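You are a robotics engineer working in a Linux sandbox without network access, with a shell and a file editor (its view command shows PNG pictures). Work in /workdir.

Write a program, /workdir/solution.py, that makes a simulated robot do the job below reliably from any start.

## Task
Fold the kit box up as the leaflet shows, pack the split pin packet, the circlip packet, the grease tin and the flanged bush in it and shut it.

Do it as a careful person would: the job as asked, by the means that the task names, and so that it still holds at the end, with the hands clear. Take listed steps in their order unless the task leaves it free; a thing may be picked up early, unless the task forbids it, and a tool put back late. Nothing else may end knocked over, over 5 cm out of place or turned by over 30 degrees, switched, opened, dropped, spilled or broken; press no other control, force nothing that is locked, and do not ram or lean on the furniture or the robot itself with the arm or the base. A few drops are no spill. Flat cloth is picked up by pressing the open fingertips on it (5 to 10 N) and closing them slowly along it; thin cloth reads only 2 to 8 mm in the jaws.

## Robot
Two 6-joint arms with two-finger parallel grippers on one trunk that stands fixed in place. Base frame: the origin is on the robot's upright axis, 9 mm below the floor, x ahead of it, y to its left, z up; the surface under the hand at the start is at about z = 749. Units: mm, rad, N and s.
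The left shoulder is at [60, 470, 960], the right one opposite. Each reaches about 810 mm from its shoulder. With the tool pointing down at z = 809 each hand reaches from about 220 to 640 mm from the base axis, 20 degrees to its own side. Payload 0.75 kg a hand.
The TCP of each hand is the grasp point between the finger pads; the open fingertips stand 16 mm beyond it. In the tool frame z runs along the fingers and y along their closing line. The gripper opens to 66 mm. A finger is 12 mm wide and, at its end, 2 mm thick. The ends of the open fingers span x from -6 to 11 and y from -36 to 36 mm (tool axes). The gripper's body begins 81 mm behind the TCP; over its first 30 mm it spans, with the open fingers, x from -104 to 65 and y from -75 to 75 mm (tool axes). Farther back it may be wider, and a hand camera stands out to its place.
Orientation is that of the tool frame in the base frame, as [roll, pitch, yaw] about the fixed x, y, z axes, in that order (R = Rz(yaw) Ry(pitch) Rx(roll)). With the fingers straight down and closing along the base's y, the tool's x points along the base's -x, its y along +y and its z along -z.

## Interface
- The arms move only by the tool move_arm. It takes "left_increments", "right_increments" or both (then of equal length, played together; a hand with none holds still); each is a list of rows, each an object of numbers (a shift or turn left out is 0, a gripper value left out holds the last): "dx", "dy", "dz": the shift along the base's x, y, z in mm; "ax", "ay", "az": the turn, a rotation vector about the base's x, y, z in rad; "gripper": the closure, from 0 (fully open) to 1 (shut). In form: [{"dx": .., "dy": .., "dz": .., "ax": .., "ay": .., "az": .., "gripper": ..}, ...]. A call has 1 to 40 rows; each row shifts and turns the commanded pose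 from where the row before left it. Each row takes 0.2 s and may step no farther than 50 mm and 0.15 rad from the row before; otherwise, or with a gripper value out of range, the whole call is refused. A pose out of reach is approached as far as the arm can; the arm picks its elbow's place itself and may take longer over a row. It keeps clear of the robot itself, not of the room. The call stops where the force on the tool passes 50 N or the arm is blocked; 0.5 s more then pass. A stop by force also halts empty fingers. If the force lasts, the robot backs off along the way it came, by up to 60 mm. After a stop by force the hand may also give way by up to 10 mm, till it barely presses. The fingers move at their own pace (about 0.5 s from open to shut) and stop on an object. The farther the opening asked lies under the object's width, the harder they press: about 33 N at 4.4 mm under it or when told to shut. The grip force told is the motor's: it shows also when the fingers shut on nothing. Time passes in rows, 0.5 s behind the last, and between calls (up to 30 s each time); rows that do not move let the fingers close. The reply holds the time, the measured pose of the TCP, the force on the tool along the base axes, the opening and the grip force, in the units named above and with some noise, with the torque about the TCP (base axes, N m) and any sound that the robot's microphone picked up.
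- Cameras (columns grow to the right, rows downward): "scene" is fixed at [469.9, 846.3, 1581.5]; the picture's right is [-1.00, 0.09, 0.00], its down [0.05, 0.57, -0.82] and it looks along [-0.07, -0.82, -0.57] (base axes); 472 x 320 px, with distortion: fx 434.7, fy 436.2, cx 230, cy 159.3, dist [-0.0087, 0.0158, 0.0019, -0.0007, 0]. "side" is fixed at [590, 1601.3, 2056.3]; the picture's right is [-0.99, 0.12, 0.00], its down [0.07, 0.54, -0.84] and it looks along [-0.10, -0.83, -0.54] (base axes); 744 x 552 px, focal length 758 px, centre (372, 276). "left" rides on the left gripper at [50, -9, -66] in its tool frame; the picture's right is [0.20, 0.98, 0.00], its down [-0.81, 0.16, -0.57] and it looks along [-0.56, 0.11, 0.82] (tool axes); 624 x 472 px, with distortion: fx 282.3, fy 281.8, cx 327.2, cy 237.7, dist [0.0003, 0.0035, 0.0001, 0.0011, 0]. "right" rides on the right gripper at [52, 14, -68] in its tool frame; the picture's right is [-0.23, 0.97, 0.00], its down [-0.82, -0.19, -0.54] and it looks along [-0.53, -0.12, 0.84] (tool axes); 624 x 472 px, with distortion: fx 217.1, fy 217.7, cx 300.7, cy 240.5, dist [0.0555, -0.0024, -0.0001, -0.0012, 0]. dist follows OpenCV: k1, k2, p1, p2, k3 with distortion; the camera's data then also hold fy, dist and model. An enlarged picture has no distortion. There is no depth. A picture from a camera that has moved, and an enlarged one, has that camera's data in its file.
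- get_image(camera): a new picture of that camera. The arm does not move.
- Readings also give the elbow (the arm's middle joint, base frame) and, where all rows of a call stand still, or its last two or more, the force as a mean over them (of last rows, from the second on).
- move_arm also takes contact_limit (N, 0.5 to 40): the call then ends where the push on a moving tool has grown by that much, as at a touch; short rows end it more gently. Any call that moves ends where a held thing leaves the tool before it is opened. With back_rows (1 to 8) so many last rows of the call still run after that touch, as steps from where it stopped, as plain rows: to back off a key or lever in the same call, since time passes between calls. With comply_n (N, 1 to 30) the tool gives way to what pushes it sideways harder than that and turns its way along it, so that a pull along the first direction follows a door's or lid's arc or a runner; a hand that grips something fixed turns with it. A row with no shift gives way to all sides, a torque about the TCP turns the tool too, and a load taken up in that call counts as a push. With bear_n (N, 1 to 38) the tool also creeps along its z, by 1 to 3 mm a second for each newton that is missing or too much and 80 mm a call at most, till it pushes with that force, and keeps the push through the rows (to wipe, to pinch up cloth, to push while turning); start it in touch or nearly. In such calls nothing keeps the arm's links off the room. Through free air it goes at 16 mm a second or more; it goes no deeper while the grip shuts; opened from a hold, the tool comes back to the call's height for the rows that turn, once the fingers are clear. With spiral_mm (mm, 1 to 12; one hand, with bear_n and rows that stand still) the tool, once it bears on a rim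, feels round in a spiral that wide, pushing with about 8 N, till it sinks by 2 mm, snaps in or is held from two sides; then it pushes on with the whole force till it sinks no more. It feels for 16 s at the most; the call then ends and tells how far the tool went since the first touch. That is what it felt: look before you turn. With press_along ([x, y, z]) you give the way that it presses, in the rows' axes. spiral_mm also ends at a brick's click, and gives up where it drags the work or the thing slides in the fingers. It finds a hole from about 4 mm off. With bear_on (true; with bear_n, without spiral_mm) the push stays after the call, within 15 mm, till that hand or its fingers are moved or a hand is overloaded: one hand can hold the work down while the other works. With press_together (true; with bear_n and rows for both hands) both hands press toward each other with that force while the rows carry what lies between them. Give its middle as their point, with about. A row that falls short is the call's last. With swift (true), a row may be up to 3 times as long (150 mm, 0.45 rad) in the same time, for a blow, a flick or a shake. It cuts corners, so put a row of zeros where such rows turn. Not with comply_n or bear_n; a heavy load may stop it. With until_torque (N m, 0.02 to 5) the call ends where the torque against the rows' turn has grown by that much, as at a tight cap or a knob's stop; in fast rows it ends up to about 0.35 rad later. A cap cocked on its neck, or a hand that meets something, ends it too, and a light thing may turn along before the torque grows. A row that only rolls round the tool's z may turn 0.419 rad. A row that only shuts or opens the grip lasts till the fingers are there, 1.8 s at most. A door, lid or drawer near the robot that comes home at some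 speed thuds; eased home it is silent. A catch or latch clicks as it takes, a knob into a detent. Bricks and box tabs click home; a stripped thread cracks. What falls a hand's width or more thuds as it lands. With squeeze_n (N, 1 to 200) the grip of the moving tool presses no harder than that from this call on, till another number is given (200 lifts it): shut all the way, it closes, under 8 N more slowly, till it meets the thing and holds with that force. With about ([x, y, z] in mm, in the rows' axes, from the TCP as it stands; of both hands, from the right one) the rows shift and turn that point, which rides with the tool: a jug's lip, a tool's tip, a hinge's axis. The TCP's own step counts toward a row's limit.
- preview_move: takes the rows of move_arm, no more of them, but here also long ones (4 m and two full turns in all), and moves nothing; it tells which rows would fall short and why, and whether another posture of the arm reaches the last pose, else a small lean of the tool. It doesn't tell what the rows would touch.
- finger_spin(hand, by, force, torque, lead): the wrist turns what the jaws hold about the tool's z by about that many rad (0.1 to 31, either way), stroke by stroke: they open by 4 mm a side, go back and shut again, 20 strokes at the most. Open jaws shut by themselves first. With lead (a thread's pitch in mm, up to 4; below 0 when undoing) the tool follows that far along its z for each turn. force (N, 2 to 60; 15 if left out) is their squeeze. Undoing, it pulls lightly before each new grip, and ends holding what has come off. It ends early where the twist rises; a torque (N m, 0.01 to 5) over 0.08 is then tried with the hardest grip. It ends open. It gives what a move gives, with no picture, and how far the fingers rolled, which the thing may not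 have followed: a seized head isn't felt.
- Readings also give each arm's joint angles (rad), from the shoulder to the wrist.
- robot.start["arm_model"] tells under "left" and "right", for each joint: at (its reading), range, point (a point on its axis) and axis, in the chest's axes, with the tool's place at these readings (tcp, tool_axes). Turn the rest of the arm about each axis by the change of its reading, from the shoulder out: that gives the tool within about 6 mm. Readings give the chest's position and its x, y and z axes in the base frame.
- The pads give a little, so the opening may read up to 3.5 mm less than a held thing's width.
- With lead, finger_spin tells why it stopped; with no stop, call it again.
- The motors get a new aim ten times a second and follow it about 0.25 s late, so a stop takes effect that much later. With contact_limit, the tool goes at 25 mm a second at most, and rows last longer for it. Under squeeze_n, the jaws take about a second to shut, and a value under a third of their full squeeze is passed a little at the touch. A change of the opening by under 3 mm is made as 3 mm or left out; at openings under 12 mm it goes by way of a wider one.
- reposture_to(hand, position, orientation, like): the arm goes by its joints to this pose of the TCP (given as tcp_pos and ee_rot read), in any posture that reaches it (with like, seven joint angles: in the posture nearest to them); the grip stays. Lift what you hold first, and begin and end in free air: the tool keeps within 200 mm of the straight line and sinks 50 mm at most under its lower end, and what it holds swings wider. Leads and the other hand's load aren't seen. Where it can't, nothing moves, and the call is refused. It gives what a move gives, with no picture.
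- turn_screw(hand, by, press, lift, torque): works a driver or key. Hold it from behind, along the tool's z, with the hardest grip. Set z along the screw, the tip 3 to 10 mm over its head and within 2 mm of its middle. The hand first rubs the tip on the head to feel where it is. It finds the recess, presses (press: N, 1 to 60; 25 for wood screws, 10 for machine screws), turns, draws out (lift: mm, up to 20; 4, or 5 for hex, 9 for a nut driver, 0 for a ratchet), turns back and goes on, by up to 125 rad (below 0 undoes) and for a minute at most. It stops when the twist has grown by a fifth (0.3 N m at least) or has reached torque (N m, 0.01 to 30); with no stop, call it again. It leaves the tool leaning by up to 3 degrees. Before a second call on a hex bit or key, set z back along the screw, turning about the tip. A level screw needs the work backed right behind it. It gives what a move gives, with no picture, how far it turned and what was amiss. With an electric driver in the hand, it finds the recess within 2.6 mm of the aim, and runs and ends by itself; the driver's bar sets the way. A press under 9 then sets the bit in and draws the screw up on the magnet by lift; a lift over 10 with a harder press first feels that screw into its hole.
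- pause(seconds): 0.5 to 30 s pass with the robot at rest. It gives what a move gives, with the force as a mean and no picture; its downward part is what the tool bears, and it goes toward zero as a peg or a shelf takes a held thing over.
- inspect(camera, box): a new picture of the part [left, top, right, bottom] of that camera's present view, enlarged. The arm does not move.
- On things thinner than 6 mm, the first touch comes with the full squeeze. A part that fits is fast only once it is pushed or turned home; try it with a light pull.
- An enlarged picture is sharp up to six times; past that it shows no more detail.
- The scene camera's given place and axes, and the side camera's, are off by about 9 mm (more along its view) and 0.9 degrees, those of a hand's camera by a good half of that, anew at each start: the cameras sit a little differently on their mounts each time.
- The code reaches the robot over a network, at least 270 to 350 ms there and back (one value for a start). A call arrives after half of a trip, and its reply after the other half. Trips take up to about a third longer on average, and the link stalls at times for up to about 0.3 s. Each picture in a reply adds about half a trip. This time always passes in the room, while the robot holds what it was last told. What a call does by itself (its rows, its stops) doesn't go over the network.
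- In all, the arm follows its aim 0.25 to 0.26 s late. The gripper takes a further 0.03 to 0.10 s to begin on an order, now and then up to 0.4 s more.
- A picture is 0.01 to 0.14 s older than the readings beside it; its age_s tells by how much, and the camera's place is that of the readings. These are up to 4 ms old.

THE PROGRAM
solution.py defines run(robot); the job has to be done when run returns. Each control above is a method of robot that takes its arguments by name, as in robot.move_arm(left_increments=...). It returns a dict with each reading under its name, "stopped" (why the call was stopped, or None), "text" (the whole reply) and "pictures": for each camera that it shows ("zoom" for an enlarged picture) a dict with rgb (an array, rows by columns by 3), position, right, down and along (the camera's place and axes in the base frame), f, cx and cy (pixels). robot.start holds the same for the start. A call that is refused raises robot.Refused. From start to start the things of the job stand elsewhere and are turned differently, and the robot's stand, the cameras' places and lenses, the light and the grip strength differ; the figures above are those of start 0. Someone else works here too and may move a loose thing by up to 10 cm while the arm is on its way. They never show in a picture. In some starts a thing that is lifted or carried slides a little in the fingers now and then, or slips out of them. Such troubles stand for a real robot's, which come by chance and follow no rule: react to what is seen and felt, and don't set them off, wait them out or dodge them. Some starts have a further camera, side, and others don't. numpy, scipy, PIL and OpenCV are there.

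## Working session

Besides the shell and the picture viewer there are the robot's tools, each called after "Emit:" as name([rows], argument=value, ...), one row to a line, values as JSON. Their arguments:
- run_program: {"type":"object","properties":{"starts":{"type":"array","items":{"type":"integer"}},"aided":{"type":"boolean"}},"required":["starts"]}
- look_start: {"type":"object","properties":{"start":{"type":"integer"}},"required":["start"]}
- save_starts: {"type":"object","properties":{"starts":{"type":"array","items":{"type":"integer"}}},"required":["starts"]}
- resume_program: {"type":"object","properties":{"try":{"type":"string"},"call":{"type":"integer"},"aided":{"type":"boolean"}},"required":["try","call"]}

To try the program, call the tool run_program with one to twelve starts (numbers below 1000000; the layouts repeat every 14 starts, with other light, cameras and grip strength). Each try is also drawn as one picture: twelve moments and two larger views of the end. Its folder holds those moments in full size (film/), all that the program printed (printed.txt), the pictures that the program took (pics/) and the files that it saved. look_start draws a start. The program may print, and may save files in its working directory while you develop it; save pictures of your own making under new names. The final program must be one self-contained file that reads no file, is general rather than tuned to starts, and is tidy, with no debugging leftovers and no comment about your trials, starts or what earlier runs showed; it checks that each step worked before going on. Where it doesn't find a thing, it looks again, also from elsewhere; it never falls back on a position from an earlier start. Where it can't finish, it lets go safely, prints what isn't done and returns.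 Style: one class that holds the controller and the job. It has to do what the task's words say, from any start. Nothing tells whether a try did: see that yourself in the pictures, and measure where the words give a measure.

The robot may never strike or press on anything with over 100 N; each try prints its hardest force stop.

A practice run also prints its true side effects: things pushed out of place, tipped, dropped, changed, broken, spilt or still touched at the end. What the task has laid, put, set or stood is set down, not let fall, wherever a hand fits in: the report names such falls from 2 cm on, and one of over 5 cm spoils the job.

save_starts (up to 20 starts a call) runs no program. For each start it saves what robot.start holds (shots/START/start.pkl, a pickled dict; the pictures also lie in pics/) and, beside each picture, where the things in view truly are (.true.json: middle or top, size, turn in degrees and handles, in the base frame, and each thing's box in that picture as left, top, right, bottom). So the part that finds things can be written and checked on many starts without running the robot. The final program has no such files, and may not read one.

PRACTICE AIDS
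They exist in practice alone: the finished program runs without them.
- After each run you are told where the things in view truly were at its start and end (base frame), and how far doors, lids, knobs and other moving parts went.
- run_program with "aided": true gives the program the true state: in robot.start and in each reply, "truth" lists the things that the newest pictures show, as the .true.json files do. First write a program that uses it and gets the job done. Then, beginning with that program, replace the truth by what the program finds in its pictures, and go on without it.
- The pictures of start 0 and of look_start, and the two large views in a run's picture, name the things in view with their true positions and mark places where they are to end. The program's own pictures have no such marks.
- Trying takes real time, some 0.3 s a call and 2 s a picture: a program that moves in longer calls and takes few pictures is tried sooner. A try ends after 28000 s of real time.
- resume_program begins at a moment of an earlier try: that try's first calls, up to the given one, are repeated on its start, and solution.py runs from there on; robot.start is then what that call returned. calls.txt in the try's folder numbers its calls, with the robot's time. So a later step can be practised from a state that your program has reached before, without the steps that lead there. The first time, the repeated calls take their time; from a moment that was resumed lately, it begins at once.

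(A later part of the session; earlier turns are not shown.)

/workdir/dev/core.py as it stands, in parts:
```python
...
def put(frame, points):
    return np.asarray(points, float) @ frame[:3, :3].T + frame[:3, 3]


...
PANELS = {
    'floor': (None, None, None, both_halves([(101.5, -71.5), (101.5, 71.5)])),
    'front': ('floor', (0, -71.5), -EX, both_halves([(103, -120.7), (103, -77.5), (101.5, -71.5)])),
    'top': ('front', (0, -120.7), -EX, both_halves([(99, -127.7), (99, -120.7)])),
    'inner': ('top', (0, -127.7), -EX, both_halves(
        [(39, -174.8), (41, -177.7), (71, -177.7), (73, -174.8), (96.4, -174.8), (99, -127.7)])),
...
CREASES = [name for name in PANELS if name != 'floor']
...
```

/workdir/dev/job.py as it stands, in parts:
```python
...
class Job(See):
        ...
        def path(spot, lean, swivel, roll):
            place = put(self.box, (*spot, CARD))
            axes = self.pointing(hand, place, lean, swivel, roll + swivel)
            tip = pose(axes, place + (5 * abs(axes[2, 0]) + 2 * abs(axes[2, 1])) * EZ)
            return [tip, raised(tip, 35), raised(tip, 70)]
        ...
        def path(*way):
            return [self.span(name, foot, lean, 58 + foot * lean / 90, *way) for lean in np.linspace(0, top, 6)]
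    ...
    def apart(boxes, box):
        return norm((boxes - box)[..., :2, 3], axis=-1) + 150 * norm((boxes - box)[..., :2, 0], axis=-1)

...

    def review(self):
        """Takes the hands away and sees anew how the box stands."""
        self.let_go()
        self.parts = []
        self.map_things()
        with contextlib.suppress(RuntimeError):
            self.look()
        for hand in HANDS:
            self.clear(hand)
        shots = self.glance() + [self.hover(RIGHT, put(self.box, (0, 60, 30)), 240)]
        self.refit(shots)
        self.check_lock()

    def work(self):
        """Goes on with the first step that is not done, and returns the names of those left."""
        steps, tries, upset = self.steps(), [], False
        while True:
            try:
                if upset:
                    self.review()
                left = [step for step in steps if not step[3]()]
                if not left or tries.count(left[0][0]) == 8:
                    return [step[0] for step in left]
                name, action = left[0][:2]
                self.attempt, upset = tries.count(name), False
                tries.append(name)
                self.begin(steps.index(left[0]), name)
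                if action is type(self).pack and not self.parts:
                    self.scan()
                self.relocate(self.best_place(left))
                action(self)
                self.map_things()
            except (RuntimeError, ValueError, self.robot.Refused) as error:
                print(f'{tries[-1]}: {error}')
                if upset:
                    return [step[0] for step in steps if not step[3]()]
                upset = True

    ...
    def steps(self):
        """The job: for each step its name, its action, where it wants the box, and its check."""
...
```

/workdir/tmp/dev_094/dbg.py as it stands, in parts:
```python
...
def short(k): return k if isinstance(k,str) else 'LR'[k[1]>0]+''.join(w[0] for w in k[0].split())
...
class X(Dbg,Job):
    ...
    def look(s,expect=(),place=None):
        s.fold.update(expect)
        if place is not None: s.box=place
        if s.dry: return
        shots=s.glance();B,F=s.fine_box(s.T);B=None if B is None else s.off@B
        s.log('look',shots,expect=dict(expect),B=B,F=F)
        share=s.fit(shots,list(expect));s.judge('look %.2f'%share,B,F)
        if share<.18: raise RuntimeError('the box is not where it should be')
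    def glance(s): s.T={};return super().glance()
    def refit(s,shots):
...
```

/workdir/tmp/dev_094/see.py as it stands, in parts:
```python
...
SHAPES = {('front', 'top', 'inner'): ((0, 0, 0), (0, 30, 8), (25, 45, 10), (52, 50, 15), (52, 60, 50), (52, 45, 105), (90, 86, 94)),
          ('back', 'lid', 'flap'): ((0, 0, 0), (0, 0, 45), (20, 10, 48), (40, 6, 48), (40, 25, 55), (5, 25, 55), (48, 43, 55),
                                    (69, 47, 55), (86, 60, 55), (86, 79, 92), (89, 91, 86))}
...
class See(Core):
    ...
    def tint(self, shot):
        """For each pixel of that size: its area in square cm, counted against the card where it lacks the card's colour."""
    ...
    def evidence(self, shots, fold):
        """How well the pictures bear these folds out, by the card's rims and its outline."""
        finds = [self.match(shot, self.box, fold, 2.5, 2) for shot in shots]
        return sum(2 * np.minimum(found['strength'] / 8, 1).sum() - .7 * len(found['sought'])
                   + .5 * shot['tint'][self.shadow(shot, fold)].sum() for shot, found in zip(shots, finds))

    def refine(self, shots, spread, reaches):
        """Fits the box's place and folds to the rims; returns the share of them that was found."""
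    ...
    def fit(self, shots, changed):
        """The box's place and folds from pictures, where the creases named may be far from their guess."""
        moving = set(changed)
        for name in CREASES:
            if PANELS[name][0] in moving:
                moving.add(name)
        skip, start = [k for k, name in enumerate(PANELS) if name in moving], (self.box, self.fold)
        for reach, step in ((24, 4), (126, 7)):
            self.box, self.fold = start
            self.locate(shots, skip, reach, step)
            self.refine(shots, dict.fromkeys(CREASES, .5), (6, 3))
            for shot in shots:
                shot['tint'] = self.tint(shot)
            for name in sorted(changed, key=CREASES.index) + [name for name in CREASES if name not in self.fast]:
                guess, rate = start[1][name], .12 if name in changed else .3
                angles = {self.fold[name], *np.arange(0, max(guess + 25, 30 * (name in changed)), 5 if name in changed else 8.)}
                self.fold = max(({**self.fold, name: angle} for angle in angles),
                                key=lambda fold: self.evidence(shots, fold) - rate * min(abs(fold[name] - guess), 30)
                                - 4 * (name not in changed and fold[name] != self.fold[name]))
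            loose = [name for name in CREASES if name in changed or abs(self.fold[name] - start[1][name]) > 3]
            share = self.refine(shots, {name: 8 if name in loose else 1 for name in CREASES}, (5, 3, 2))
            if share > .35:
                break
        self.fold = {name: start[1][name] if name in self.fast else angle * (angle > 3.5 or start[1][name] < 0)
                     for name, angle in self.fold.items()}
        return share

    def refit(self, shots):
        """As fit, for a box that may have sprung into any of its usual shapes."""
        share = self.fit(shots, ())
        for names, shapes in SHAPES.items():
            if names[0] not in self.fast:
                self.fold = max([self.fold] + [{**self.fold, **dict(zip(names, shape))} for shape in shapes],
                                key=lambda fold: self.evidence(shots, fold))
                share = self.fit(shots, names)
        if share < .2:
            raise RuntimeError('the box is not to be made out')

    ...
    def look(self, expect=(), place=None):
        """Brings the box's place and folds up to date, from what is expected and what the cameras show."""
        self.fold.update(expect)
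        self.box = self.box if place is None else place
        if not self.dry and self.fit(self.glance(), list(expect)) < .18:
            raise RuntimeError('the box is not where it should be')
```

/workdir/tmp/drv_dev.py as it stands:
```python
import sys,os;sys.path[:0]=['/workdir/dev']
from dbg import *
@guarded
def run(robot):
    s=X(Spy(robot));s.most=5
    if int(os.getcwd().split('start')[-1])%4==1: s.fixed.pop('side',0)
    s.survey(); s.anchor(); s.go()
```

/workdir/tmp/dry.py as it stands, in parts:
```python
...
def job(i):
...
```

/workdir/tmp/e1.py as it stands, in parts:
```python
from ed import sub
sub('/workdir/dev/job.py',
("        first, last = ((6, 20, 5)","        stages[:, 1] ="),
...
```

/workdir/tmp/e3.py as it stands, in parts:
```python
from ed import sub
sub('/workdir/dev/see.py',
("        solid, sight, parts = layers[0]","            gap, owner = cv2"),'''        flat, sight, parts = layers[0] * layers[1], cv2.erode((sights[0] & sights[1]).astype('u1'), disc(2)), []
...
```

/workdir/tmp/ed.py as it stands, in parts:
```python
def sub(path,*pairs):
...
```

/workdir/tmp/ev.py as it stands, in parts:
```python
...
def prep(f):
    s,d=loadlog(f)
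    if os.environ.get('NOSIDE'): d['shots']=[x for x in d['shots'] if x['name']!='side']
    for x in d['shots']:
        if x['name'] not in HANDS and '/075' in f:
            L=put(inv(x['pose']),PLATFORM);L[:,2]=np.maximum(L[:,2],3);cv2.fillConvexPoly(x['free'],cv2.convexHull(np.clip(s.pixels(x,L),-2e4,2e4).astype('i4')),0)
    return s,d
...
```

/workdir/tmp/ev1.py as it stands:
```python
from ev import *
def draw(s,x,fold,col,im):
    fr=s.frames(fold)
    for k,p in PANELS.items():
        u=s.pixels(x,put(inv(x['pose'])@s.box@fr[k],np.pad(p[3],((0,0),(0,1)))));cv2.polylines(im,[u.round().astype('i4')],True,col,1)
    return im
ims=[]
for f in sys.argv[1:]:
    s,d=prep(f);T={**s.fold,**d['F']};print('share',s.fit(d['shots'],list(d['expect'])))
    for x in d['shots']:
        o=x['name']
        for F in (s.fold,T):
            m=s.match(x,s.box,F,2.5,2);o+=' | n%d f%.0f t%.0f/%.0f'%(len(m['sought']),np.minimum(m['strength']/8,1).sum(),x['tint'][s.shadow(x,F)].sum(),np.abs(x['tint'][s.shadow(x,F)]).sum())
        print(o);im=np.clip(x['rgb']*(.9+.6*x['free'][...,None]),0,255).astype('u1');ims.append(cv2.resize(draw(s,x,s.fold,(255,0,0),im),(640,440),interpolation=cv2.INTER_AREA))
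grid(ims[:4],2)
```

```bash
cd /workdir; python - <<'E'
import sys;sys.path.insert(0,'tmp')
from ed import sub
sub('dev/see.py',"        skip, start = [k for k, name in enumerate(PANELS) if name in moving], (self.box, self.fold)\n","        skip, start, fits = [k for k, name in enumerate(PANELS) if name in moving], (self.box, self.fold), []\n",
"""            if share > .35:
                break
""","""            fits.append((share, self.box, self.fold))
            if share > .35:
                break
        share, self.box, self.fold = fits[-1 if share > fits[0][0] + .05 else 0]
""")
E
cd tmp; cat > rf.py <<'E'
from ev import *
def one(f):
    s,d=prep(f);t=time.time()
    if 'review' in f:
        try: See.refit(s,d['shots']);sh=s.refine(d['shots'],dict.fromkeys(CREASES,.5),(2,))
        except RuntimeError: sh=-1
    else: sh=s.fit(d['shots'],list(d['expect']))
    e=None if d['B'] is None else s.apart(d['B'],s.box)
    return f.split('runs/')[1][:-4]+' %.2f e%.0f t%.0f '%(sh,e or 0,time.time()-t)+' '.join(f"{short(k)} {s.fold[k]:.0f}/{v:.0f}" for k,v in d['F'].items() if abs(s.fold[k]-v)>6 and k not in s.fast)
if __name__=='__main__':
    with Pool(2) as p: print(*p.map(one,sys.argv[1:],1),sep='\n')
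E
python rf.py ../runs/094_start221/log_07* ../runs/094_start214/log_02[35]* ../runs/094_start222/log_0{736,753,771,815,831}*; python ev1.py  ../runs/094_start221/log_0707* ../runs/094_start221/log_0716*
```

```text
share 0.21568627450980393
scene | n100 f44 t117/151 | n100 f44 t116/151
left | n67 f17 t380/409 | n46 f9 t380/411
right | n95 f17 t279/343 | n95 f28 t297/350
share 0.28852459016393445
scene | n135 f62 t204/243 | n129 f53 t165/202
left | n84 f31 t510/549 | n62 f17 t425/479
right | n93 f9 t315/413 | n106 f15 t288/395multiprocessing.pool.RemoteTraceback: 
"""
Traceback (most recent call last):
  File "/workdir/tmp/rf.py", line 3, in one
    s,d=prep(f);t=time.time()
                  ^^^^
NameError: name 'time' is not defined. Did you forget to import 'time'?
"""

The above exception was the direct cause of the following exception:

Traceback (most recent call last):
  File "/workdir/tmp/rf.py", line 11, in <module>
    with Pool(2) as p: print(*p.map(one,sys.argv[1:],1),sep='\n')
                              ~~~~~^^^^^^^^^^^^^^^^^^^^
NameError: name 'time' is not defined
```

View /workdir/tmp/m.png

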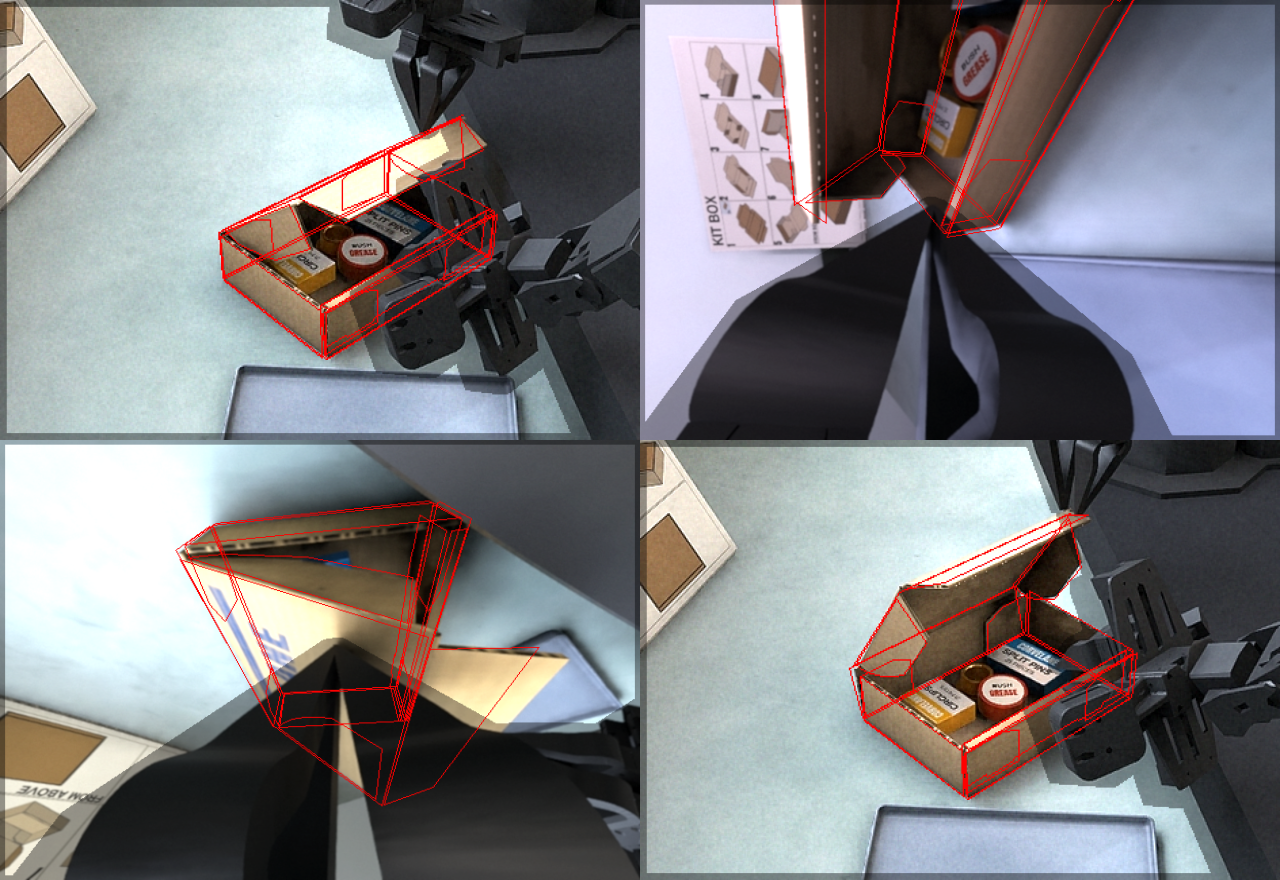

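```bash
cd /workdir; python - <<'E'
import sys;sys.path.insert(0,'tmp')
from ed import sub
sub('dev/see.py',('        share = self.fit(shots, ())\n',"    def glance("),'''        start, fits = (self.box, self.fold), []
        for moved in (False, True):
            self.box, self.fold = start
            for shot in shots:
                shot['tint'] = self.tint(shot)
            if moved:
                self.fit(shots, ())
            for names, shapes in SHAPES.items():
                if names[0] not in self.fast:
                    self.fold = max([self.fold] + [{**self.fold, **dict(zip(names, shape))} for shape in shapes],
                                    key=lambda fold: self.evidence(shots, fold))
                    share = self.fit(shots, names)
            fits.append((share, self.box, self.fold))
            if share > .5:
                break
        share, self.box, self.fold = max(fits, key=lambda fit: fit[0])
        if share < .15:
            self.box, self.fold = start
            raise RuntimeError('the box is not to be made out')

''',"list(expect)) < .18","list(expect)) < .12")
sub('dev/dbg.py',"share<.18","share<.12")
E
cd tmp; sed -i '1a import time' rf.py; python rf.py ../runs/094_start221/log_07* ../runs/094_start214/log_02[35]* ../runs/094_start222/log_0{736,753,771,815,831}* ../runs/094_*/log_*review* ../runs/087_*/log_*review* | sort -u
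```

```text
087_start167/log_0736_review 0.51 e2 t3 
087_start197/log_0673_review 0.60 e1 t2 back 103/87 lid 78/92
087_start199/log_0747_review 0.66 e2 t3 lid 100/93
087_start201/log_0710_review 0.60 e1 t2 lid 111/92
087_start203/log_0367_review 0.65 e0 t5 top 40/33
087_start203/log_0420_review 0.72 e1 t6 inner 20/2 top 23/35
087_start203/log_0489_review 0.65 e0 t6 top 47/39 front 45/55
087_start203/log_0554_review 0.59 e0 t5 
087_start203/log_0664_review 0.74 e0 t6 inner 57/63 top 59/52
087_start205/log_0424_review 0.70 e0 t4 
087_start205/log_0523_review 0.72 e1 t5 inner 115/108
087_start205/log_0578_review 0.59 e1 t5 Rfe 91/82
087_start205/log_0995_review 0.59 e1 t2 
087_start206/log_0696_review 0.57 e1 t2 
087_start207/log_0418_review 0.67 e1 t6 
087_start207/log_0459_review 0.68 e1 t6 
087_start207/log_0509_review 0.70 e1 t6 inner 96/89
087_start207/log_0558_review 0.68 e1 t6 inner 99/91
087_start207/log_0603_review 0.65 e1 t6 inner 101/92
087_start208/log_0734_review 0.56 e2 t2 Rbe 83/89
087_start210/log_0748_review 0.50 e1 t2 flap 79/88
094_start212/log_0170_review 0.74 e1 t4 
094_start212/log_0200_review 0.68 e1 t4 
094_start212/log_0790_review 0.48 e1 t3 Lbe 80/89
094_start213/log_0291_review 0.73 e1 t3 
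094_start213/log_0610_review 0.65 e1 t1 
094_start213/log_0795_review 0.58 e1 t2 flap 48/87
094_start214/log_0238_look 0.03 e491 t7 Ls 64/86 Lbe 8/80 Rs 87/70 back 23/-0 Rbe -0/79
094_start214/log_0253_review -1.00 e614 t42 Ls 72/86 Lbe -0/80 Rs 104/70 back 24/-0
094_start214/log_0253_review -1.00 e614 t46 Ls 72/86 Lbe -0/80 Rs 104/70 back 24/-0
094_start215/log_0701_review 0.47 e1 t2 Rbe 107/89 Lbe 97/89
094_start217/log_0647_review 0.43 e2 t2 
094_start218/log_0719_review 0.67 e1 t3 Rbe 102/89 flap 68/87
094_start219/log_0608_review 0.62 e1 t2 
094_start219/log_0659_review 0.63 e1 t2 
094_start219/log_0765_review 0.63 e1 t2 
094_start219/log_0951_review 0.49 e1 t3 Lbe 81/89 flap 66/87
094_start220/log_0714_review 0.57 e1 t6 lid 117/92 back 103/87 flap 95/88
094_start221/log_0110_review 0.64 e1 t3 
094_start221/log_0707_look 0.22 e3 t5 flap 53/43
094_start221/log_0716_look 0.29 e2 t5 flap 29/43 lid 52/41
094_start221/log_0728_review 0.48 e2 t7 Rbe 96/86
094_start221/log_0728_review 0.48 e2 t9 Rbe 96/86
094_start222/log_0736_look 0.46 e2 t1 lid 52/44 flap 16/71 Rbe 101/88
094_start222/log_0753_review 0.55 e1 t1 Rbe 101/87
094_start222/log_0771_look 0.45 e1 t2 flap 43/70 Rbe 98/89
094_start222/log_0815_look 0.44 e1 t1 flap -0/72 lid 91/42
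094_start222/log_0831_review 0.59 e1 t1 Rbe 98/87
094_start222/log_0831_review 0.59 e1 t2 Rbe 98/87
094_start222/log_0906_review 0.64 e0 t2 lid 101/93 Lbe 83/89
094_start223/log_0751_review 0.63 e1 t3 lid 110/92 flap 95/87
```

```bash
cd /workdir; python - <<'E'
import sys;sys.path.insert(0,'tmp')
from ed import sub
sub('dev/see.py',"""                angles = {self.fold[name], *np.arange(0, max(guess + 25, 30 * (name in changed)), 5 if name in changed else 8.)}
""","""                most = np.clip(guess + 25, 30 * (name in changed), 97 if name in ('back', 'lid') else 180)
                angles = {self.fold[name], *np.arange(0, most, 5 if name in changed else 8.)}
""")
sub('dev/job.py',"    def review(self):","    def review(self, view=0):","put(self.box, (0, 60, 30)), 240)]","put(self.box, (0, 60, 30)), 240, view)]",
"steps, tries, upset = self.steps(), [], False","steps, tries, upsets = self.steps(), [], 0",
"                if upset:\n                    self.review()\n","                if upsets:\n                    self.review(upsets - 1)\n",
"self.attempt, upset = tries.count(name), False","self.attempt, upsets = tries.count(name), 0",
"                if upset:\n                    return [step[0] for step in steps if not step[3]()]\n                upset = True\n",
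"                upsets += 1\n                if upsets > 3:\n                    return [step[0] for step in steps if not step[3]()]\n")
E
cd tmp; timeout 560 python dry.py 4 7 11 13 2>&1 | tail -30 | cut -c1-200; cp drv_dev.py ../solution.py
```

```text
4 (301,-158,-121): ->(362,-212,-110)[1] rs13 ls18 rbe9 lbe7 rfe9 ->(362,-200,-150)[1] lfe10 cfw8 lfw7 rw17 lw15 ->(326,-140,-150)[1] rbw13 pp6l ->(302,-116,-150)[9] pp1l pp7r ->(302,-104,-155)[7] pp3l
7 (355,-266,-106): rs13 ls9 ->(374,-236,-105)[1] rbe7 lbe5 rfe13 ->(362,-296,-140)[1] lfe8 ->(362,-308,-150)[3] cfw3 ->(374,-236,-115)[9] lfw0 ->(302,-236,-120)[3] rw10 lw10 rbw8 pp18r pp18r pp6r pp4r
11 (343,-208,-101): rs11 ->(350,-236,-115)[1] ls7 rbe6 lbe7 ->(350,-200,-95)[2] rfe5 ->(338,-272,-165)[1] lfe8 ->(350,-296,-160)[5] cfw4 ->(350,-236,-150)[14] lfw-2 rw18 lw12 ->(314,-188,-145)[1] rbw1
13 (362,-285,-101): rs17 ls17 ->(374,-236,-95)[3] rbe3 ->(386,-236,-95)[4] lbe2 ->(386,-248,-100)[2] rfe5 ->(374,-308,-140)[5] lfe9 cfw1 ->(386,-260,-115)[2] lfw5 ->(302,-236,-120)[4] rw10 lw10 rbw10 
```

Emit:
run_program(starts=[224,225,227,228,229,230,231,233,234,235,236,237], aided=true)

```text
start 224: the program ran to its end; ended at 2036 s after 941 calls; force stops 0; side effects: kit bush was dropped, not set down; flanged bush was let fall 9 cm into its place; picture: runs/100_start224/film.png
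truly, at the start (base frame, mm): kit box middle [269.0, -138.0, 750.0], turned -136.0 degrees; split pin packet middle [563.0, -13.0, 761.0], turned -57.0 degrees; kit box inside top [270.0, -139.0, 752.0], turned -136.0 degrees; circlip packet middle [510.0, -68.0, 761.0], turned -140.0 degrees; grease tin middle [493.0, 52.0, 761.0], turned -48.0 degrees; flanged bush middle [419.0, 29.0, 762.0], turned 90.0 degrees; kit box lid middle [399.0, -273.0, 750.0], turned to 0.0 degrees (shut 90.0, open 0.0); kit box back wall middle [336.0, -207.0, 750.0], turned to -0.0 degrees (shut 90.0, open 0.0); kit box right lid wing middle [317.0, -355.0, 750.0], turned to 0.0 degrees (shut 90.0, open 0.0); kit box lid flap middle [458.0, -336.0, 750.0], turned to 0.0 degrees (shut 90.0, open 0.0); kit box left lid wing middle [484.0, -195.0, 750.0], turned to 0.0 degrees (shut 90.0, open 0.0); kit box right back ear middle [244.0, -294.0, 750.0], turned to 0.0 degrees (shut 90.0, open 0.0); kit box left back ear middle [426.0, -120.0, 750.0], turned to 0.0 degrees (shut 90.0, open 0.0); kit box right side middle [178.0, -225.0, 750.0], turned to 0.0 degrees (shut 90.0, open 0.0); kit box left side middle [360.0, -51.0, 750.0], turned to 0.0 degrees (shut 90.0, open 0.0); kit box left front ear middle [292.0, 20.0, 750.0], turned to -0.0 degrees (shut 90.0, open 0.0)
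truly, at the end (base frame, mm): kit box middle [308.0, -136.0, 750.0], turned -140.0 degrees; split pin packet middle [360.0, -113.0, 762.0], turned -50.0 degrees; kit box inside top [309.0, -137.0, 752.0], turned -140.0 degrees; circlip packet middle [281.0, -189.0, 760.0], turned -51.0 degrees; grease tin middle [291.0, -125.0, 760.0], turned 21.0 degrees; flanged bush middle [350.0, -159.0, 761.0], turned -37.0 degrees; kit box right back ear middle [295.0, -236.0, 775.0], turned to 89.4 degrees (shut 90.0, open 0.0); kit box back wall middle [355.0, -191.0, 775.0], turned to 87.4 degrees (shut 90.0, open 0.0); kit box leaflet middle [431.0, -637.0, 881.0], turned -147.0 degrees; kit box right lid wing middle [238.0, -200.0, 781.0], turned to 95.5 degrees (shut 90.0, open 0.0); kit box lid middle [313.0, -141.0, 799.0], turned to 92.3 degrees (shut 90.0, open 0.0); kit box right side middle [230.0, -201.0, 775.0], turned to 89.6 degrees (shut 90.0, open 0.0); kit box left back ear middle [409.0, -140.0, 775.0], turned to 89.4 degrees (shut 90.0, open 0.0); kit box wall top middle [264.0, -83.0, 799.0], turned to 93.3 degrees (shut 90.0, open 0.0); kit box left lid wing middle [383.0, -78.0, 781.0], turned to 99.7 degrees (shut 90.0, open 0.0); kit box lid flap middle [269.0, -89.0, 780.0], turned to 87.3 degrees (shut 90.0, open 0.0)
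truly, parts that move: kit box lid turns from 90 (shut) to 0 (open) degrees: 0 at the start, -1.3 to 92.3 on the way, 92.3 at the end; kit box back wall turns from 90 (shut) to 0 (open) degrees: -0 at the start, -0.8 to 90.5 on the way, 87.4 at the end; kit box right lid wing turns from 90 (shut) to 0 (open) degrees: 0 at the start, 0 to 172 on the way, 95.5 at the end; kit box lid flap turns from 90 (shut) to 0 (open) degrees: 0 at the start, 0 to 104.1 on the way, 87.3 at the end; kit box left lid wing turns from 90 (shut) to 0 (open) degrees: 0 at the start, 0 to 172 on the way, 99.7 at the end; kit box right back ear turns from 90 (shut) to 0 (open) degrees: 0 at the start, -12.5 to 137.4 on the way, 89.4 at the end; kit box left back ear turns from 90 (shut) to 0 (open) degrees: 0 at the start, -20.3 to 138 on the way, 89.4 at the end; kit box right side turns from 90 (shut) to 0 (open) degrees: 0 at the start, 0 to 142.3 on the way, 89.6 at the end
pack part 1 of 4: the part is not in the fingers
pack part 4 of 4: the part did not go into the box
pack part 4 of 4: the part did not go into the box
DONE {'Rbe': 89, 'back': 87, 'Rw': 96, 'lid': 92, 'Rs': 90, 'Lbe': 89, 'Rfe': 90, 'top': 93, 'Lw': 100, 'flap': 87}

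start 225: the program ran to its end; ended at 1608 s after 674 calls; force stops 0; side effects: none; picture: runs/100_start225/film.png
truly, at the start (base frame, mm): kit box middle [300.0, -205.0, 748.0], turned -140.0 degrees; split pin packet middle [506.0, 13.0, 759.0], turned 25.0 degrees; kit box inside top [301.0, -207.0, 749.0], turned -140.0 degrees; circlip packet middle [454.0, -49.0, 759.0], turned 122.0 degrees; grease tin middle [459.0, 66.0, 759.0], turned -58.0 degrees; flanged bush middle [370.0, 21.0, 758.0], turned 106.0 degrees; kit box left front ear middle [334.0, -50.0, 748.0], turned to -0.0 degrees (shut 90.0, open 0.0); kit box back wall middle [362.0, -279.0, 748.0], turned to -0.0 degrees (shut 90.0, open 0.0); service kit tray middle [453.0, 21.0, 753.0], turned -146.0 degrees; kit box lid middle [420.0, -349.0, 748.0], turned to 0.0 degrees (shut 90.0, open 0.0); kit box left back ear middle [458.0, -198.0, 748.0], turned to 0.0 degrees (shut 90.0, open 0.0); kit box left side middle [397.0, -124.0, 748.0], turned to 0.0 degrees (shut 90.0, open 0.0); kit box right back ear middle [265.0, -360.0, 748.0], turned to 0.0 degrees (shut 90.0, open 0.0); kit box left lid wing middle [511.0, -277.0, 748.0], turned to 0.0 degrees (shut 90.0, open 0.0); kit box right side middle [203.0, -286.0, 748.0], turned to 0.0 degrees (shut 90.0, open 0.0); kit box right lid wing middle [334.0, -425.0, 748.0], turned to 0.0 degrees (shut 90.0, open 0.0)
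truly, at the end (base frame, mm): kit box middle [320.0, -208.0, 748.0], turned -133.0 degrees; split pin packet middle [289.0, -255.0, 758.0], turned 142.0 degrees; kit box inside top [322.0, -210.0, 749.0], turned -133.0 degrees; circlip packet middle [363.0, -180.0, 759.0], turned 136.0 degrees; grease tin middle [304.0, -195.0, 758.0], turned 45.0 degrees; flanged bush middle [343.0, -229.0, 758.0], turned 32.0 degrees; kit box right back ear middle [320.0, -309.0, 772.0], turned to 89.4 degrees (shut 90.0, open 0.0); kit box back wall middle [373.0, -258.0, 772.0], turned to 87.5 degrees (shut 90.0, open 0.0); kit box right lid wing middle [258.0, -281.0, 777.0], turned to 94.8 degrees (shut 90.0, open 0.0); kit box lid middle [326.0, -213.0, 796.0], turned to 93.1 degrees (shut 90.0, open 0.0); kit box right side middle [251.0, -283.0, 772.0], turned to 89.3 degrees (shut 90.0, open 0.0); kit box left back ear middle [421.0, -201.0, 772.0], turned to 89.4 degrees (shut 90.0, open 0.0); kit box wall top middle [270.0, -161.0, 797.0], turned to 88.3 degrees (shut 90.0, open 0.0); kit box right front ear middle [221.0, -214.0, 773.0], turned to 89.6 degrees (shut 90.0, open 0.0); kit box lid flap middle [276.0, -167.0, 775.0], turned to 86.5 degrees (shut 90.0, open 0.0); kit box inner wall middle [273.0, -164.0, 773.0], turned to 90.9 degrees (shut 90.0, open 0.0)
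truly, parts that move: kit box left front ear turns from 90 (shut) to 0 (open) degrees: -0 at the start, -18.9 to 136.1 on the way, 89.6 at the end; kit box back wall turns from 90 (shut) to 0 (open) degrees: -0 at the start, -0.8 to 90.5 on the way, 87.5 at the end; kit box lid turns from 90 (shut) to 0 (open) degrees: 0 at the start, -0.7 to 93.1 on the way, 93.1 at the end; kit box left back ear turns from 90 (shut) to 0 (open) degrees: 0 at the start, -19.2 to 138.1 on the way, 89.4 at the end; kit box left side turns from 90 (shut) to 0 (open) degrees: 0 at the start, 0 to 144.5 on the way, 89.3 at the end; kit box right back ear turns from 90 (shut) to 0 (open) degrees: 0 at the start, -27.8 to 137.5 on the way, 89.4 at the end; kit box left lid wing turns from 90 (shut) to 0 (open) degrees: 0 at the start, 0 to 172 on the way, 99.2 at the end; kit box right side turns from 90 (shut) to 0 (open) degrees: 0 at the start, 0 to 148.2 on the way, 89.3 at the end
DONE {'Rbe': 89, 'back': 88, 'Rw': 95, 'lid': 93, 'Rs': 89, 'Lbe': 89, 'top': 88, 'Rfe': 90, 'flap': 86, 'inner': 91}

start 227: the program ran to its end; ended at 1778 s after 790 calls; force stops 0; side effects: none; picture: runs/100_start227/film.png
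truly, at the start (base frame, mm): kit box middle [308.0, -150.0, 736.0], turned -95.0 degrees; split pin packet middle [407.0, 177.0, 747.0], turned 70.0 degrees; kit box inside top [309.0, -150.0, 737.0], turned -95.0 degrees; circlip packet middle [417.0, 73.0, 747.0], turned -16.0 degrees; grease tin middle [333.0, 55.0, 747.0], turned -41.0 degrees; flanged bush middle [296.0, 137.0, 747.0], turned 53.0 degrees; kit box left side middle [318.0, -24.0, 736.0], turned to 0.0 degrees (shut 90.0, open 0.0); kit box back wall middle [404.0, -158.0, 736.0], turned to -0.0 degrees (shut 90.0, open 0.0); kit box left back ear middle [413.0, -32.0, 736.0], turned to 0.0 degrees (shut 90.0, open 0.0); kit box front wall middle [212.0, -142.0, 736.0], turned to -0.0 degrees (shut 90.0, open 0.0); service kit tray middle [354.0, 123.0, 741.0], turned -80.0 degrees; kit box left front ear middle [221.0, -16.0, 736.0], turned to -0.0 degrees (shut 90.0, open 0.0); kit box wall top middle [184.0, -140.0, 736.0], turned to -0.0 degrees (shut 90.0, open 0.0); kit box lid middle [494.0, -165.0, 736.0], turned to -0.0 degrees (shut 90.0, open 0.0); kit box right side middle [297.0, -276.0, 736.0], turned to 0.0 degrees (shut 90.0, open 0.0); kit box left lid wing middle [507.0, -50.0, 736.0], turned to 0.0 degrees (shut 90.0, open 0.0)
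truly, at the end (base frame, mm): kit box middle [323.0, -130.0, 736.0], turned -155.0 degrees; split pin packet middle [273.0, -148.0, 746.0], turned 117.0 degrees; kit box inside top [324.0, -132.0, 737.0], turned -155.0 degrees; circlip packet middle [370.0, -104.0, 746.0], turned -59.0 degrees; grease tin middle [335.0, -162.0, 746.0], turned -130.0 degrees; flanged bush middle [314.0, -112.0, 746.0], turned -5.0 degrees; kit box right back ear middle [285.0, -224.0, 761.0], turned to 89.4 degrees (shut 90.0, open 0.0); kit box back wall middle [354.0, -196.0, 760.0], turned to 87.4 degrees (shut 90.0, open 0.0); kit box lid middle [326.0, -137.0, 785.0], turned to 92.4 degrees (shut 90.0, open 0.0); service kit tray middle [354.0, 123.0, 741.0], turned -80.0 degrees; kit box right lid wing middle [240.0, -174.0, 767.0], turned to 99.4 degrees (shut 90.0, open 0.0); kit box left back ear middle [419.0, -161.0, 761.0], turned to 89.4 degrees (shut 90.0, open 0.0); kit box right side middle [231.0, -174.0, 760.0], turned to 89.4 degrees (shut 90.0, open 0.0); kit box left lid wing middle [409.0, -94.0, 767.0], turned to 100.4 degrees (shut 90.0, open 0.0); kit box wall top middle [293.0, -68.0, 785.0], turned to 91.0 degrees (shut 90.0, open 0.0); kit box left side middle [415.0, -87.0, 760.0], turned to 89.4 degrees (shut 90.0, open 0.0)
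truly, parts that move: kit box left side turns from 90 (shut) to 0 (open) degrees: 0 at the start, 0 to 145.8 on the way, 89.4 at the end; kit box back wall turns from 90 (shut) to 0 (open) degrees: -0 at the start, -0.7 to 90.4 on the way, 87.4 at the end; kit box left back ear turns from 90 (shut) to 0 (open) degrees: 0 at the start, -22.1 to 137.9 on the way, 89.4 at the end; kit box front wall turns from 90 (shut) to 0 (open) degrees: -0 at the start, -1.6 to 90.5 on the way, 89.4 at the end; kit box left front ear turns from 90 (shut) to 0 (open) degrees: -0 at the start, -21.8 to 135.5 on the way, 89.6 at the end; kit box wall top turns from 90 (shut) to 0 (open) degrees: -0 at the start, -0 to 96.7 on the way, 91 at the end; kit box lid turns from 90 (shut) to 0 (open) degrees: -0 at the start, -0.5 to 92.4 on the way, 92.4 at the end; kit box right side turns from 90 (shut) to 0 (open) degrees: 0 at the start, 0 to 144.6 on the way, 89.4 at the end
pack part 1 of 4: the part is not in the fingers
pack part 1 of 4: the part is not in the fingers
DONE {'Rbe': 89, 'back': 87, 'lid': 92, 'Rw': 99, 'Lbe': 89, 'Rs': 89, 'Lw': 100, 'top': 91, 'Ls': 89}

start 228: the program ran to its end; ended at 1673 s after 776 calls; force stops 0; side effects: none; picture: runs/100_start228/film.png
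truly, at the start (base frame, mm): kit box middle [301.0, -158.0, 740.0], turned -121.0 degrees; split pin packet middle [557.0, 77.0, 751.0], turned 38.0 degrees; kit box inside top [303.0, -159.0, 741.0], turned -121.0 degrees; circlip packet middle [501.0, 16.0, 751.0], turned -132.0 degrees; grease tin middle [454.0, 165.0, 751.0], turned 116.0 degrees; flanged bush middle [426.0, 80.0, 752.0], turned -53.0 degrees; kit box back wall middle [383.0, -208.0, 740.0], turned to -0.0 degrees (shut 90.0, open 0.0); kit box lid middle [461.0, -256.0, 740.0], turned to 0.0 degrees (shut 90.0, open 0.0); kit box left back ear middle [449.0, -101.0, 740.0], turned to 0.0 degrees (shut 90.0, open 0.0); kit box right back ear middle [317.0, -316.0, 740.0], turned to 0.0 degrees (shut 90.0, open 0.0); kit box left side middle [367.0, -51.0, 740.0], turned to 0.0 degrees (shut 90.0, open 0.0); kit box right side middle [235.0, -266.0, 740.0], turned to 0.0 degrees (shut 90.0, open 0.0); service kit tray middle [481.0, 81.0, 745.0], turned -135.0 degrees; kit box left lid wing middle [524.0, -159.0, 740.0], turned to 0.0 degrees (shut 90.0, open 0.0); kit box right lid wing middle [403.0, -356.0, 740.0], turned to 0.0 degrees (shut 90.0, open 0.0); kit box front wall middle [219.0, -108.0, 740.0], turned to -0.0 degrees (shut 90.0, open 0.0)
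truly, at the end (base frame, mm): kit box middle [326.0, -115.0, 740.0], turned -150.0 degrees; split pin packet middle [283.0, -145.0, 750.0], turned -53.0 degrees; kit box inside top [327.0, -116.0, 741.0], turned -150.0 degrees; circlip packet middle [367.0, -82.0, 750.0], turned 126.0 degrees; grease tin middle [340.0, -139.0, 750.0], turned -62.0 degrees; flanged bush middle [314.0, -93.0, 751.0], turned 66.0 degrees; kit box right back ear middle [297.0, -212.0, 765.0], turned to 89.4 degrees (shut 90.0, open 0.0); kit box back wall middle [363.0, -178.0, 764.0], turned to 87.4 degrees (shut 90.0, open 0.0); kit box right lid wing middle [247.0, -166.0, 771.0], turned to 98.3 degrees (shut 90.0, open 0.0); kit box lid middle [330.0, -121.0, 789.0], turned to 92.4 degrees (shut 90.0, open 0.0); kit box leaflet middle [545.0, -606.0, 871.0], turned -139.0 degrees; kit box right side middle [239.0, -166.0, 764.0], turned to 89.2 degrees (shut 90.0, open 0.0); kit box left back ear middle [425.0, -136.0, 765.0], turned to 89.4 degrees (shut 90.0, open 0.0); service kit tray middle [481.0, 82.0, 745.0], turned -135.0 degrees; kit box left lid wing middle [409.0, -71.0, 771.0], turned to 99.9 degrees (shut 90.0, open 0.0); kit box wall top middle [292.0, -56.0, 789.0], turned to 86.9 degrees (shut 90.0, open 0.0)
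truly, parts that move: kit box back wall turns from 90 (shut) to 0 (open) degrees: -0 at the start, -0.6 to 90.5 on the way, 87.4 at the end; kit box lid turns from 90 (shut) to 0 (open) degrees: 0 at the start, -0.5 to 92.4 on the way, 92.4 at the end; kit box left back ear turns from 90 (shut) to 0 (open) degrees: 0 at the start, -26.6 to 138.1 on the way, 89.4 at the end; kit box right back ear turns from 90 (shut) to 0 (open) degrees: 0 at the start, -27.8 to 137.3 on the way, 89.4 at the end; kit box left side turns from 90 (shut) to 0 (open) degrees: 0 at the start, 0 to 147.3 on the way, 89.2 at the end; kit box right side turns from 90 (shut) to 0 (open) degrees: 0 at the start, 0 to 148.1 on the way, 89.2 at the end; kit box left lid wing turns from 90 (shut) to 0 (open) degrees: 0 at the start, 0 to 172 on the way, 99.9 at the end; kit box right lid wing turns from 90 (shut) to 0 (open) degrees: 0 at the start, 0 to 172 on the way, 98.3 at the end
DONE {'Rbe': 89, 'back': 87, 'Rw': 98, 'lid': 92, 'Rs': 89, 'Lbe': 89, 'Lw': 100, 'top': 87}

start 229: the program ran to its end; ended at 1031 s after 430 calls; force stops 0; side effects: kit box flap is still touched; kit box left side is still touched; picture: runs/100_start229/film.png
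truly, at the start (base frame, mm): kit box middle [402.0, -77.0, 745.0], turned -121.0 degrees; split pin packet middle [548.0, 155.0, 755.0], turned -171.0 degrees; kit box inside top [403.0, -78.0, 746.0], turned -121.0 degrees; circlip packet middle [515.0, 92.0, 755.0], turned -79.0 degrees; grease tin middle [466.0, 188.0, 755.0], turned -158.0 degrees; flanged bush middle [432.0, 129.0, 756.0], turned -48.0 degrees; kit box front wall middle [319.0, -27.0, 745.0], turned to -0.0 degrees (shut 90.0, open 0.0); kit box wall top middle [295.0, -13.0, 745.0], turned to -0.0 degrees (shut 90.0, open 0.0); kit box right front ear middle [253.0, -135.0, 745.0], turned to -0.0 degrees (shut 90.0, open 0.0); kit box inner wall middle [272.0, 1.0, 745.0], turned to -0.0 degrees (shut 90.0, open 0.0); kit box right side middle [336.0, -185.0, 745.0], turned to 0.0 degrees (shut 90.0, open 0.0); kit box left front ear middle [384.0, 81.0, 745.0], turned to -0.0 degrees (shut 90.0, open 0.0); kit box back wall middle [484.0, -127.0, 745.0], turned to -0.0 degrees (shut 90.0, open 0.0); kit box left side middle [467.0, 30.0, 745.0], turned to 0.0 degrees (shut 90.0, open 0.0); kit box right back ear middle [418.0, -235.0, 745.0], turned to 0.0 degrees (shut 90.0, open 0.0); service kit tray middle [492.0, 156.0, 750.0], turned -121.0 degrees
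truly, at the end (base frame, mm): kit box middle [327.0, -149.0, 745.0], turned -149.0 degrees; split pin packet middle [548.0, 155.0, 755.0], turned -171.0 degrees; kit box inside top [328.0, -150.0, 746.0], turned -149.0 degrees; circlip packet middle [515.0, 92.0, 755.0], turned -79.0 degrees; grease tin middle [466.0, 188.0, 755.0], turned -158.0 degrees; flanged bush middle [432.0, 129.0, 756.0], turned -48.0 degrees; kit box lid flap middle [465.0, -375.0, 761.0], turned to 55.4 degrees (shut 90.0, open 0.0); kit box left side middle [414.0, -96.0, 769.0], turned to 89.6 degrees (shut 90.0, open 0.0); kit box left front ear middle [354.0, -53.0, 769.0], turned to 89.6 degrees (shut 90.0, open 0.0); kit box left back ear middle [429.0, -173.0, 769.0], turned to 79.4 degrees (shut 90.0, open 0.0); kit box lid middle [425.0, -309.0, 745.0], turned to -0.0 degrees (shut 90.0, open 0.0); kit box wall top middle [292.0, -90.0, 794.0], turned to 93.5 degrees (shut 90.0, open 0.0); kit box inner wall middle [294.0, -94.0, 769.0], turned to 85.7 degrees (shut 90.0, open 0.0); kit box front wall middle [290.0, -87.0, 769.0], turned to 89.4 degrees (shut 90.0, open 0.0); kit box right lid wing middle [346.0, -360.0, 763.0], turned to 100.1 degrees (shut 90.0, open 0.0); kit box left lid wing middle [506.0, -263.0, 763.0], turned to 100.9 degrees (shut 90.0, open 0.0)
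truly, parts that move: kit box front wall turns from 90 (shut) to 0 (open) degrees: -0 at the start, -0.6 to 91.6 on the way, 89.4 at the end; kit box wall top turns from 90 (shut) to 0 (open) degrees: -0 at the start, -0.1 to 98.3 on the way, 93.5 at the end; kit box right front ear turns from 90 (shut) to 0 (open) degrees: -0 at the start, -16.5 to 137.8 on the way, 89.6 at the end; kit box inner wall turns from 90 (shut) to 0 (open) degrees: -0 at the start, -0 to 116.8 on the way, 85.7 at the end; kit box right side turns from 90 (shut) to 0 (open) degrees: 0 at the start, 0 to 143.9 on the way, 89.8 at the end; kit box left front ear turns from 90 (shut) to 0 (open) degrees: -0 at the start, -14.5 to 137.1 on the way, 89.6 at the end; kit box back wall turns from 90 (shut) to 0 (open) degrees: -0 at the start, -0.9 to 0.5 on the way, 0 at the end; kit box left side turns from 90 (shut) to 0 (open) degrees: 0 at the start, 0 to 143.1 on the way, 89.6 at the end
no fit scene
ERROR KeyError('scene') [('run', 7), ('go', 129), ('work', 1232), ('raise_back', 680), ('snap', 50), ('shoot', 87), ('shoot', 414)]

start 230: the program ran to its end; ended at 1702 s after 800 calls; force stops 0; side effects: none; picture: runs/100_start230/film.png
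truly, at the start (base frame, mm): kit box middle [302.0, -199.0, 747.0], turned -142.0 degrees; split pin packet middle [549.0, 12.0, 758.0], turned 42.0 degrees; kit box inside top [303.0, -200.0, 748.0], turned -142.0 degrees; circlip packet middle [476.0, -65.0, 758.0], turned 83.0 degrees; grease tin middle [420.0, 16.0, 758.0], turned 122.0 degrees; flanged bush middle [469.0, 54.0, 758.0], turned 75.0 degrees; kit box front wall middle [243.0, -122.0, 747.0], turned to -0.0 degrees (shut 90.0, open 0.0); kit box left side middle [402.0, -121.0, 747.0], turned to 0.0 degrees (shut 90.0, open 0.0); kit box wall top middle [226.0, -100.0, 747.0], turned to -0.0 degrees (shut 90.0, open 0.0); kit box left front ear middle [342.0, -44.0, 747.0], turned to -0.0 degrees (shut 90.0, open 0.0); kit box inner wall middle [210.0, -79.0, 747.0], turned to -0.0 degrees (shut 90.0, open 0.0); kit box back wall middle [361.0, -275.0, 747.0], turned to -0.0 degrees (shut 90.0, open 0.0); kit box left back ear middle [461.0, -197.0, 747.0], turned to 0.0 degrees (shut 90.0, open 0.0); kit box right side middle [203.0, -276.0, 747.0], turned to 0.0 degrees (shut 90.0, open 0.0); kit box right back ear middle [261.0, -351.0, 747.0], turned to 0.0 degrees (shut 90.0, open 0.0); service kit tray middle [469.0, 11.0, 752.0], turned -135.0 degrees
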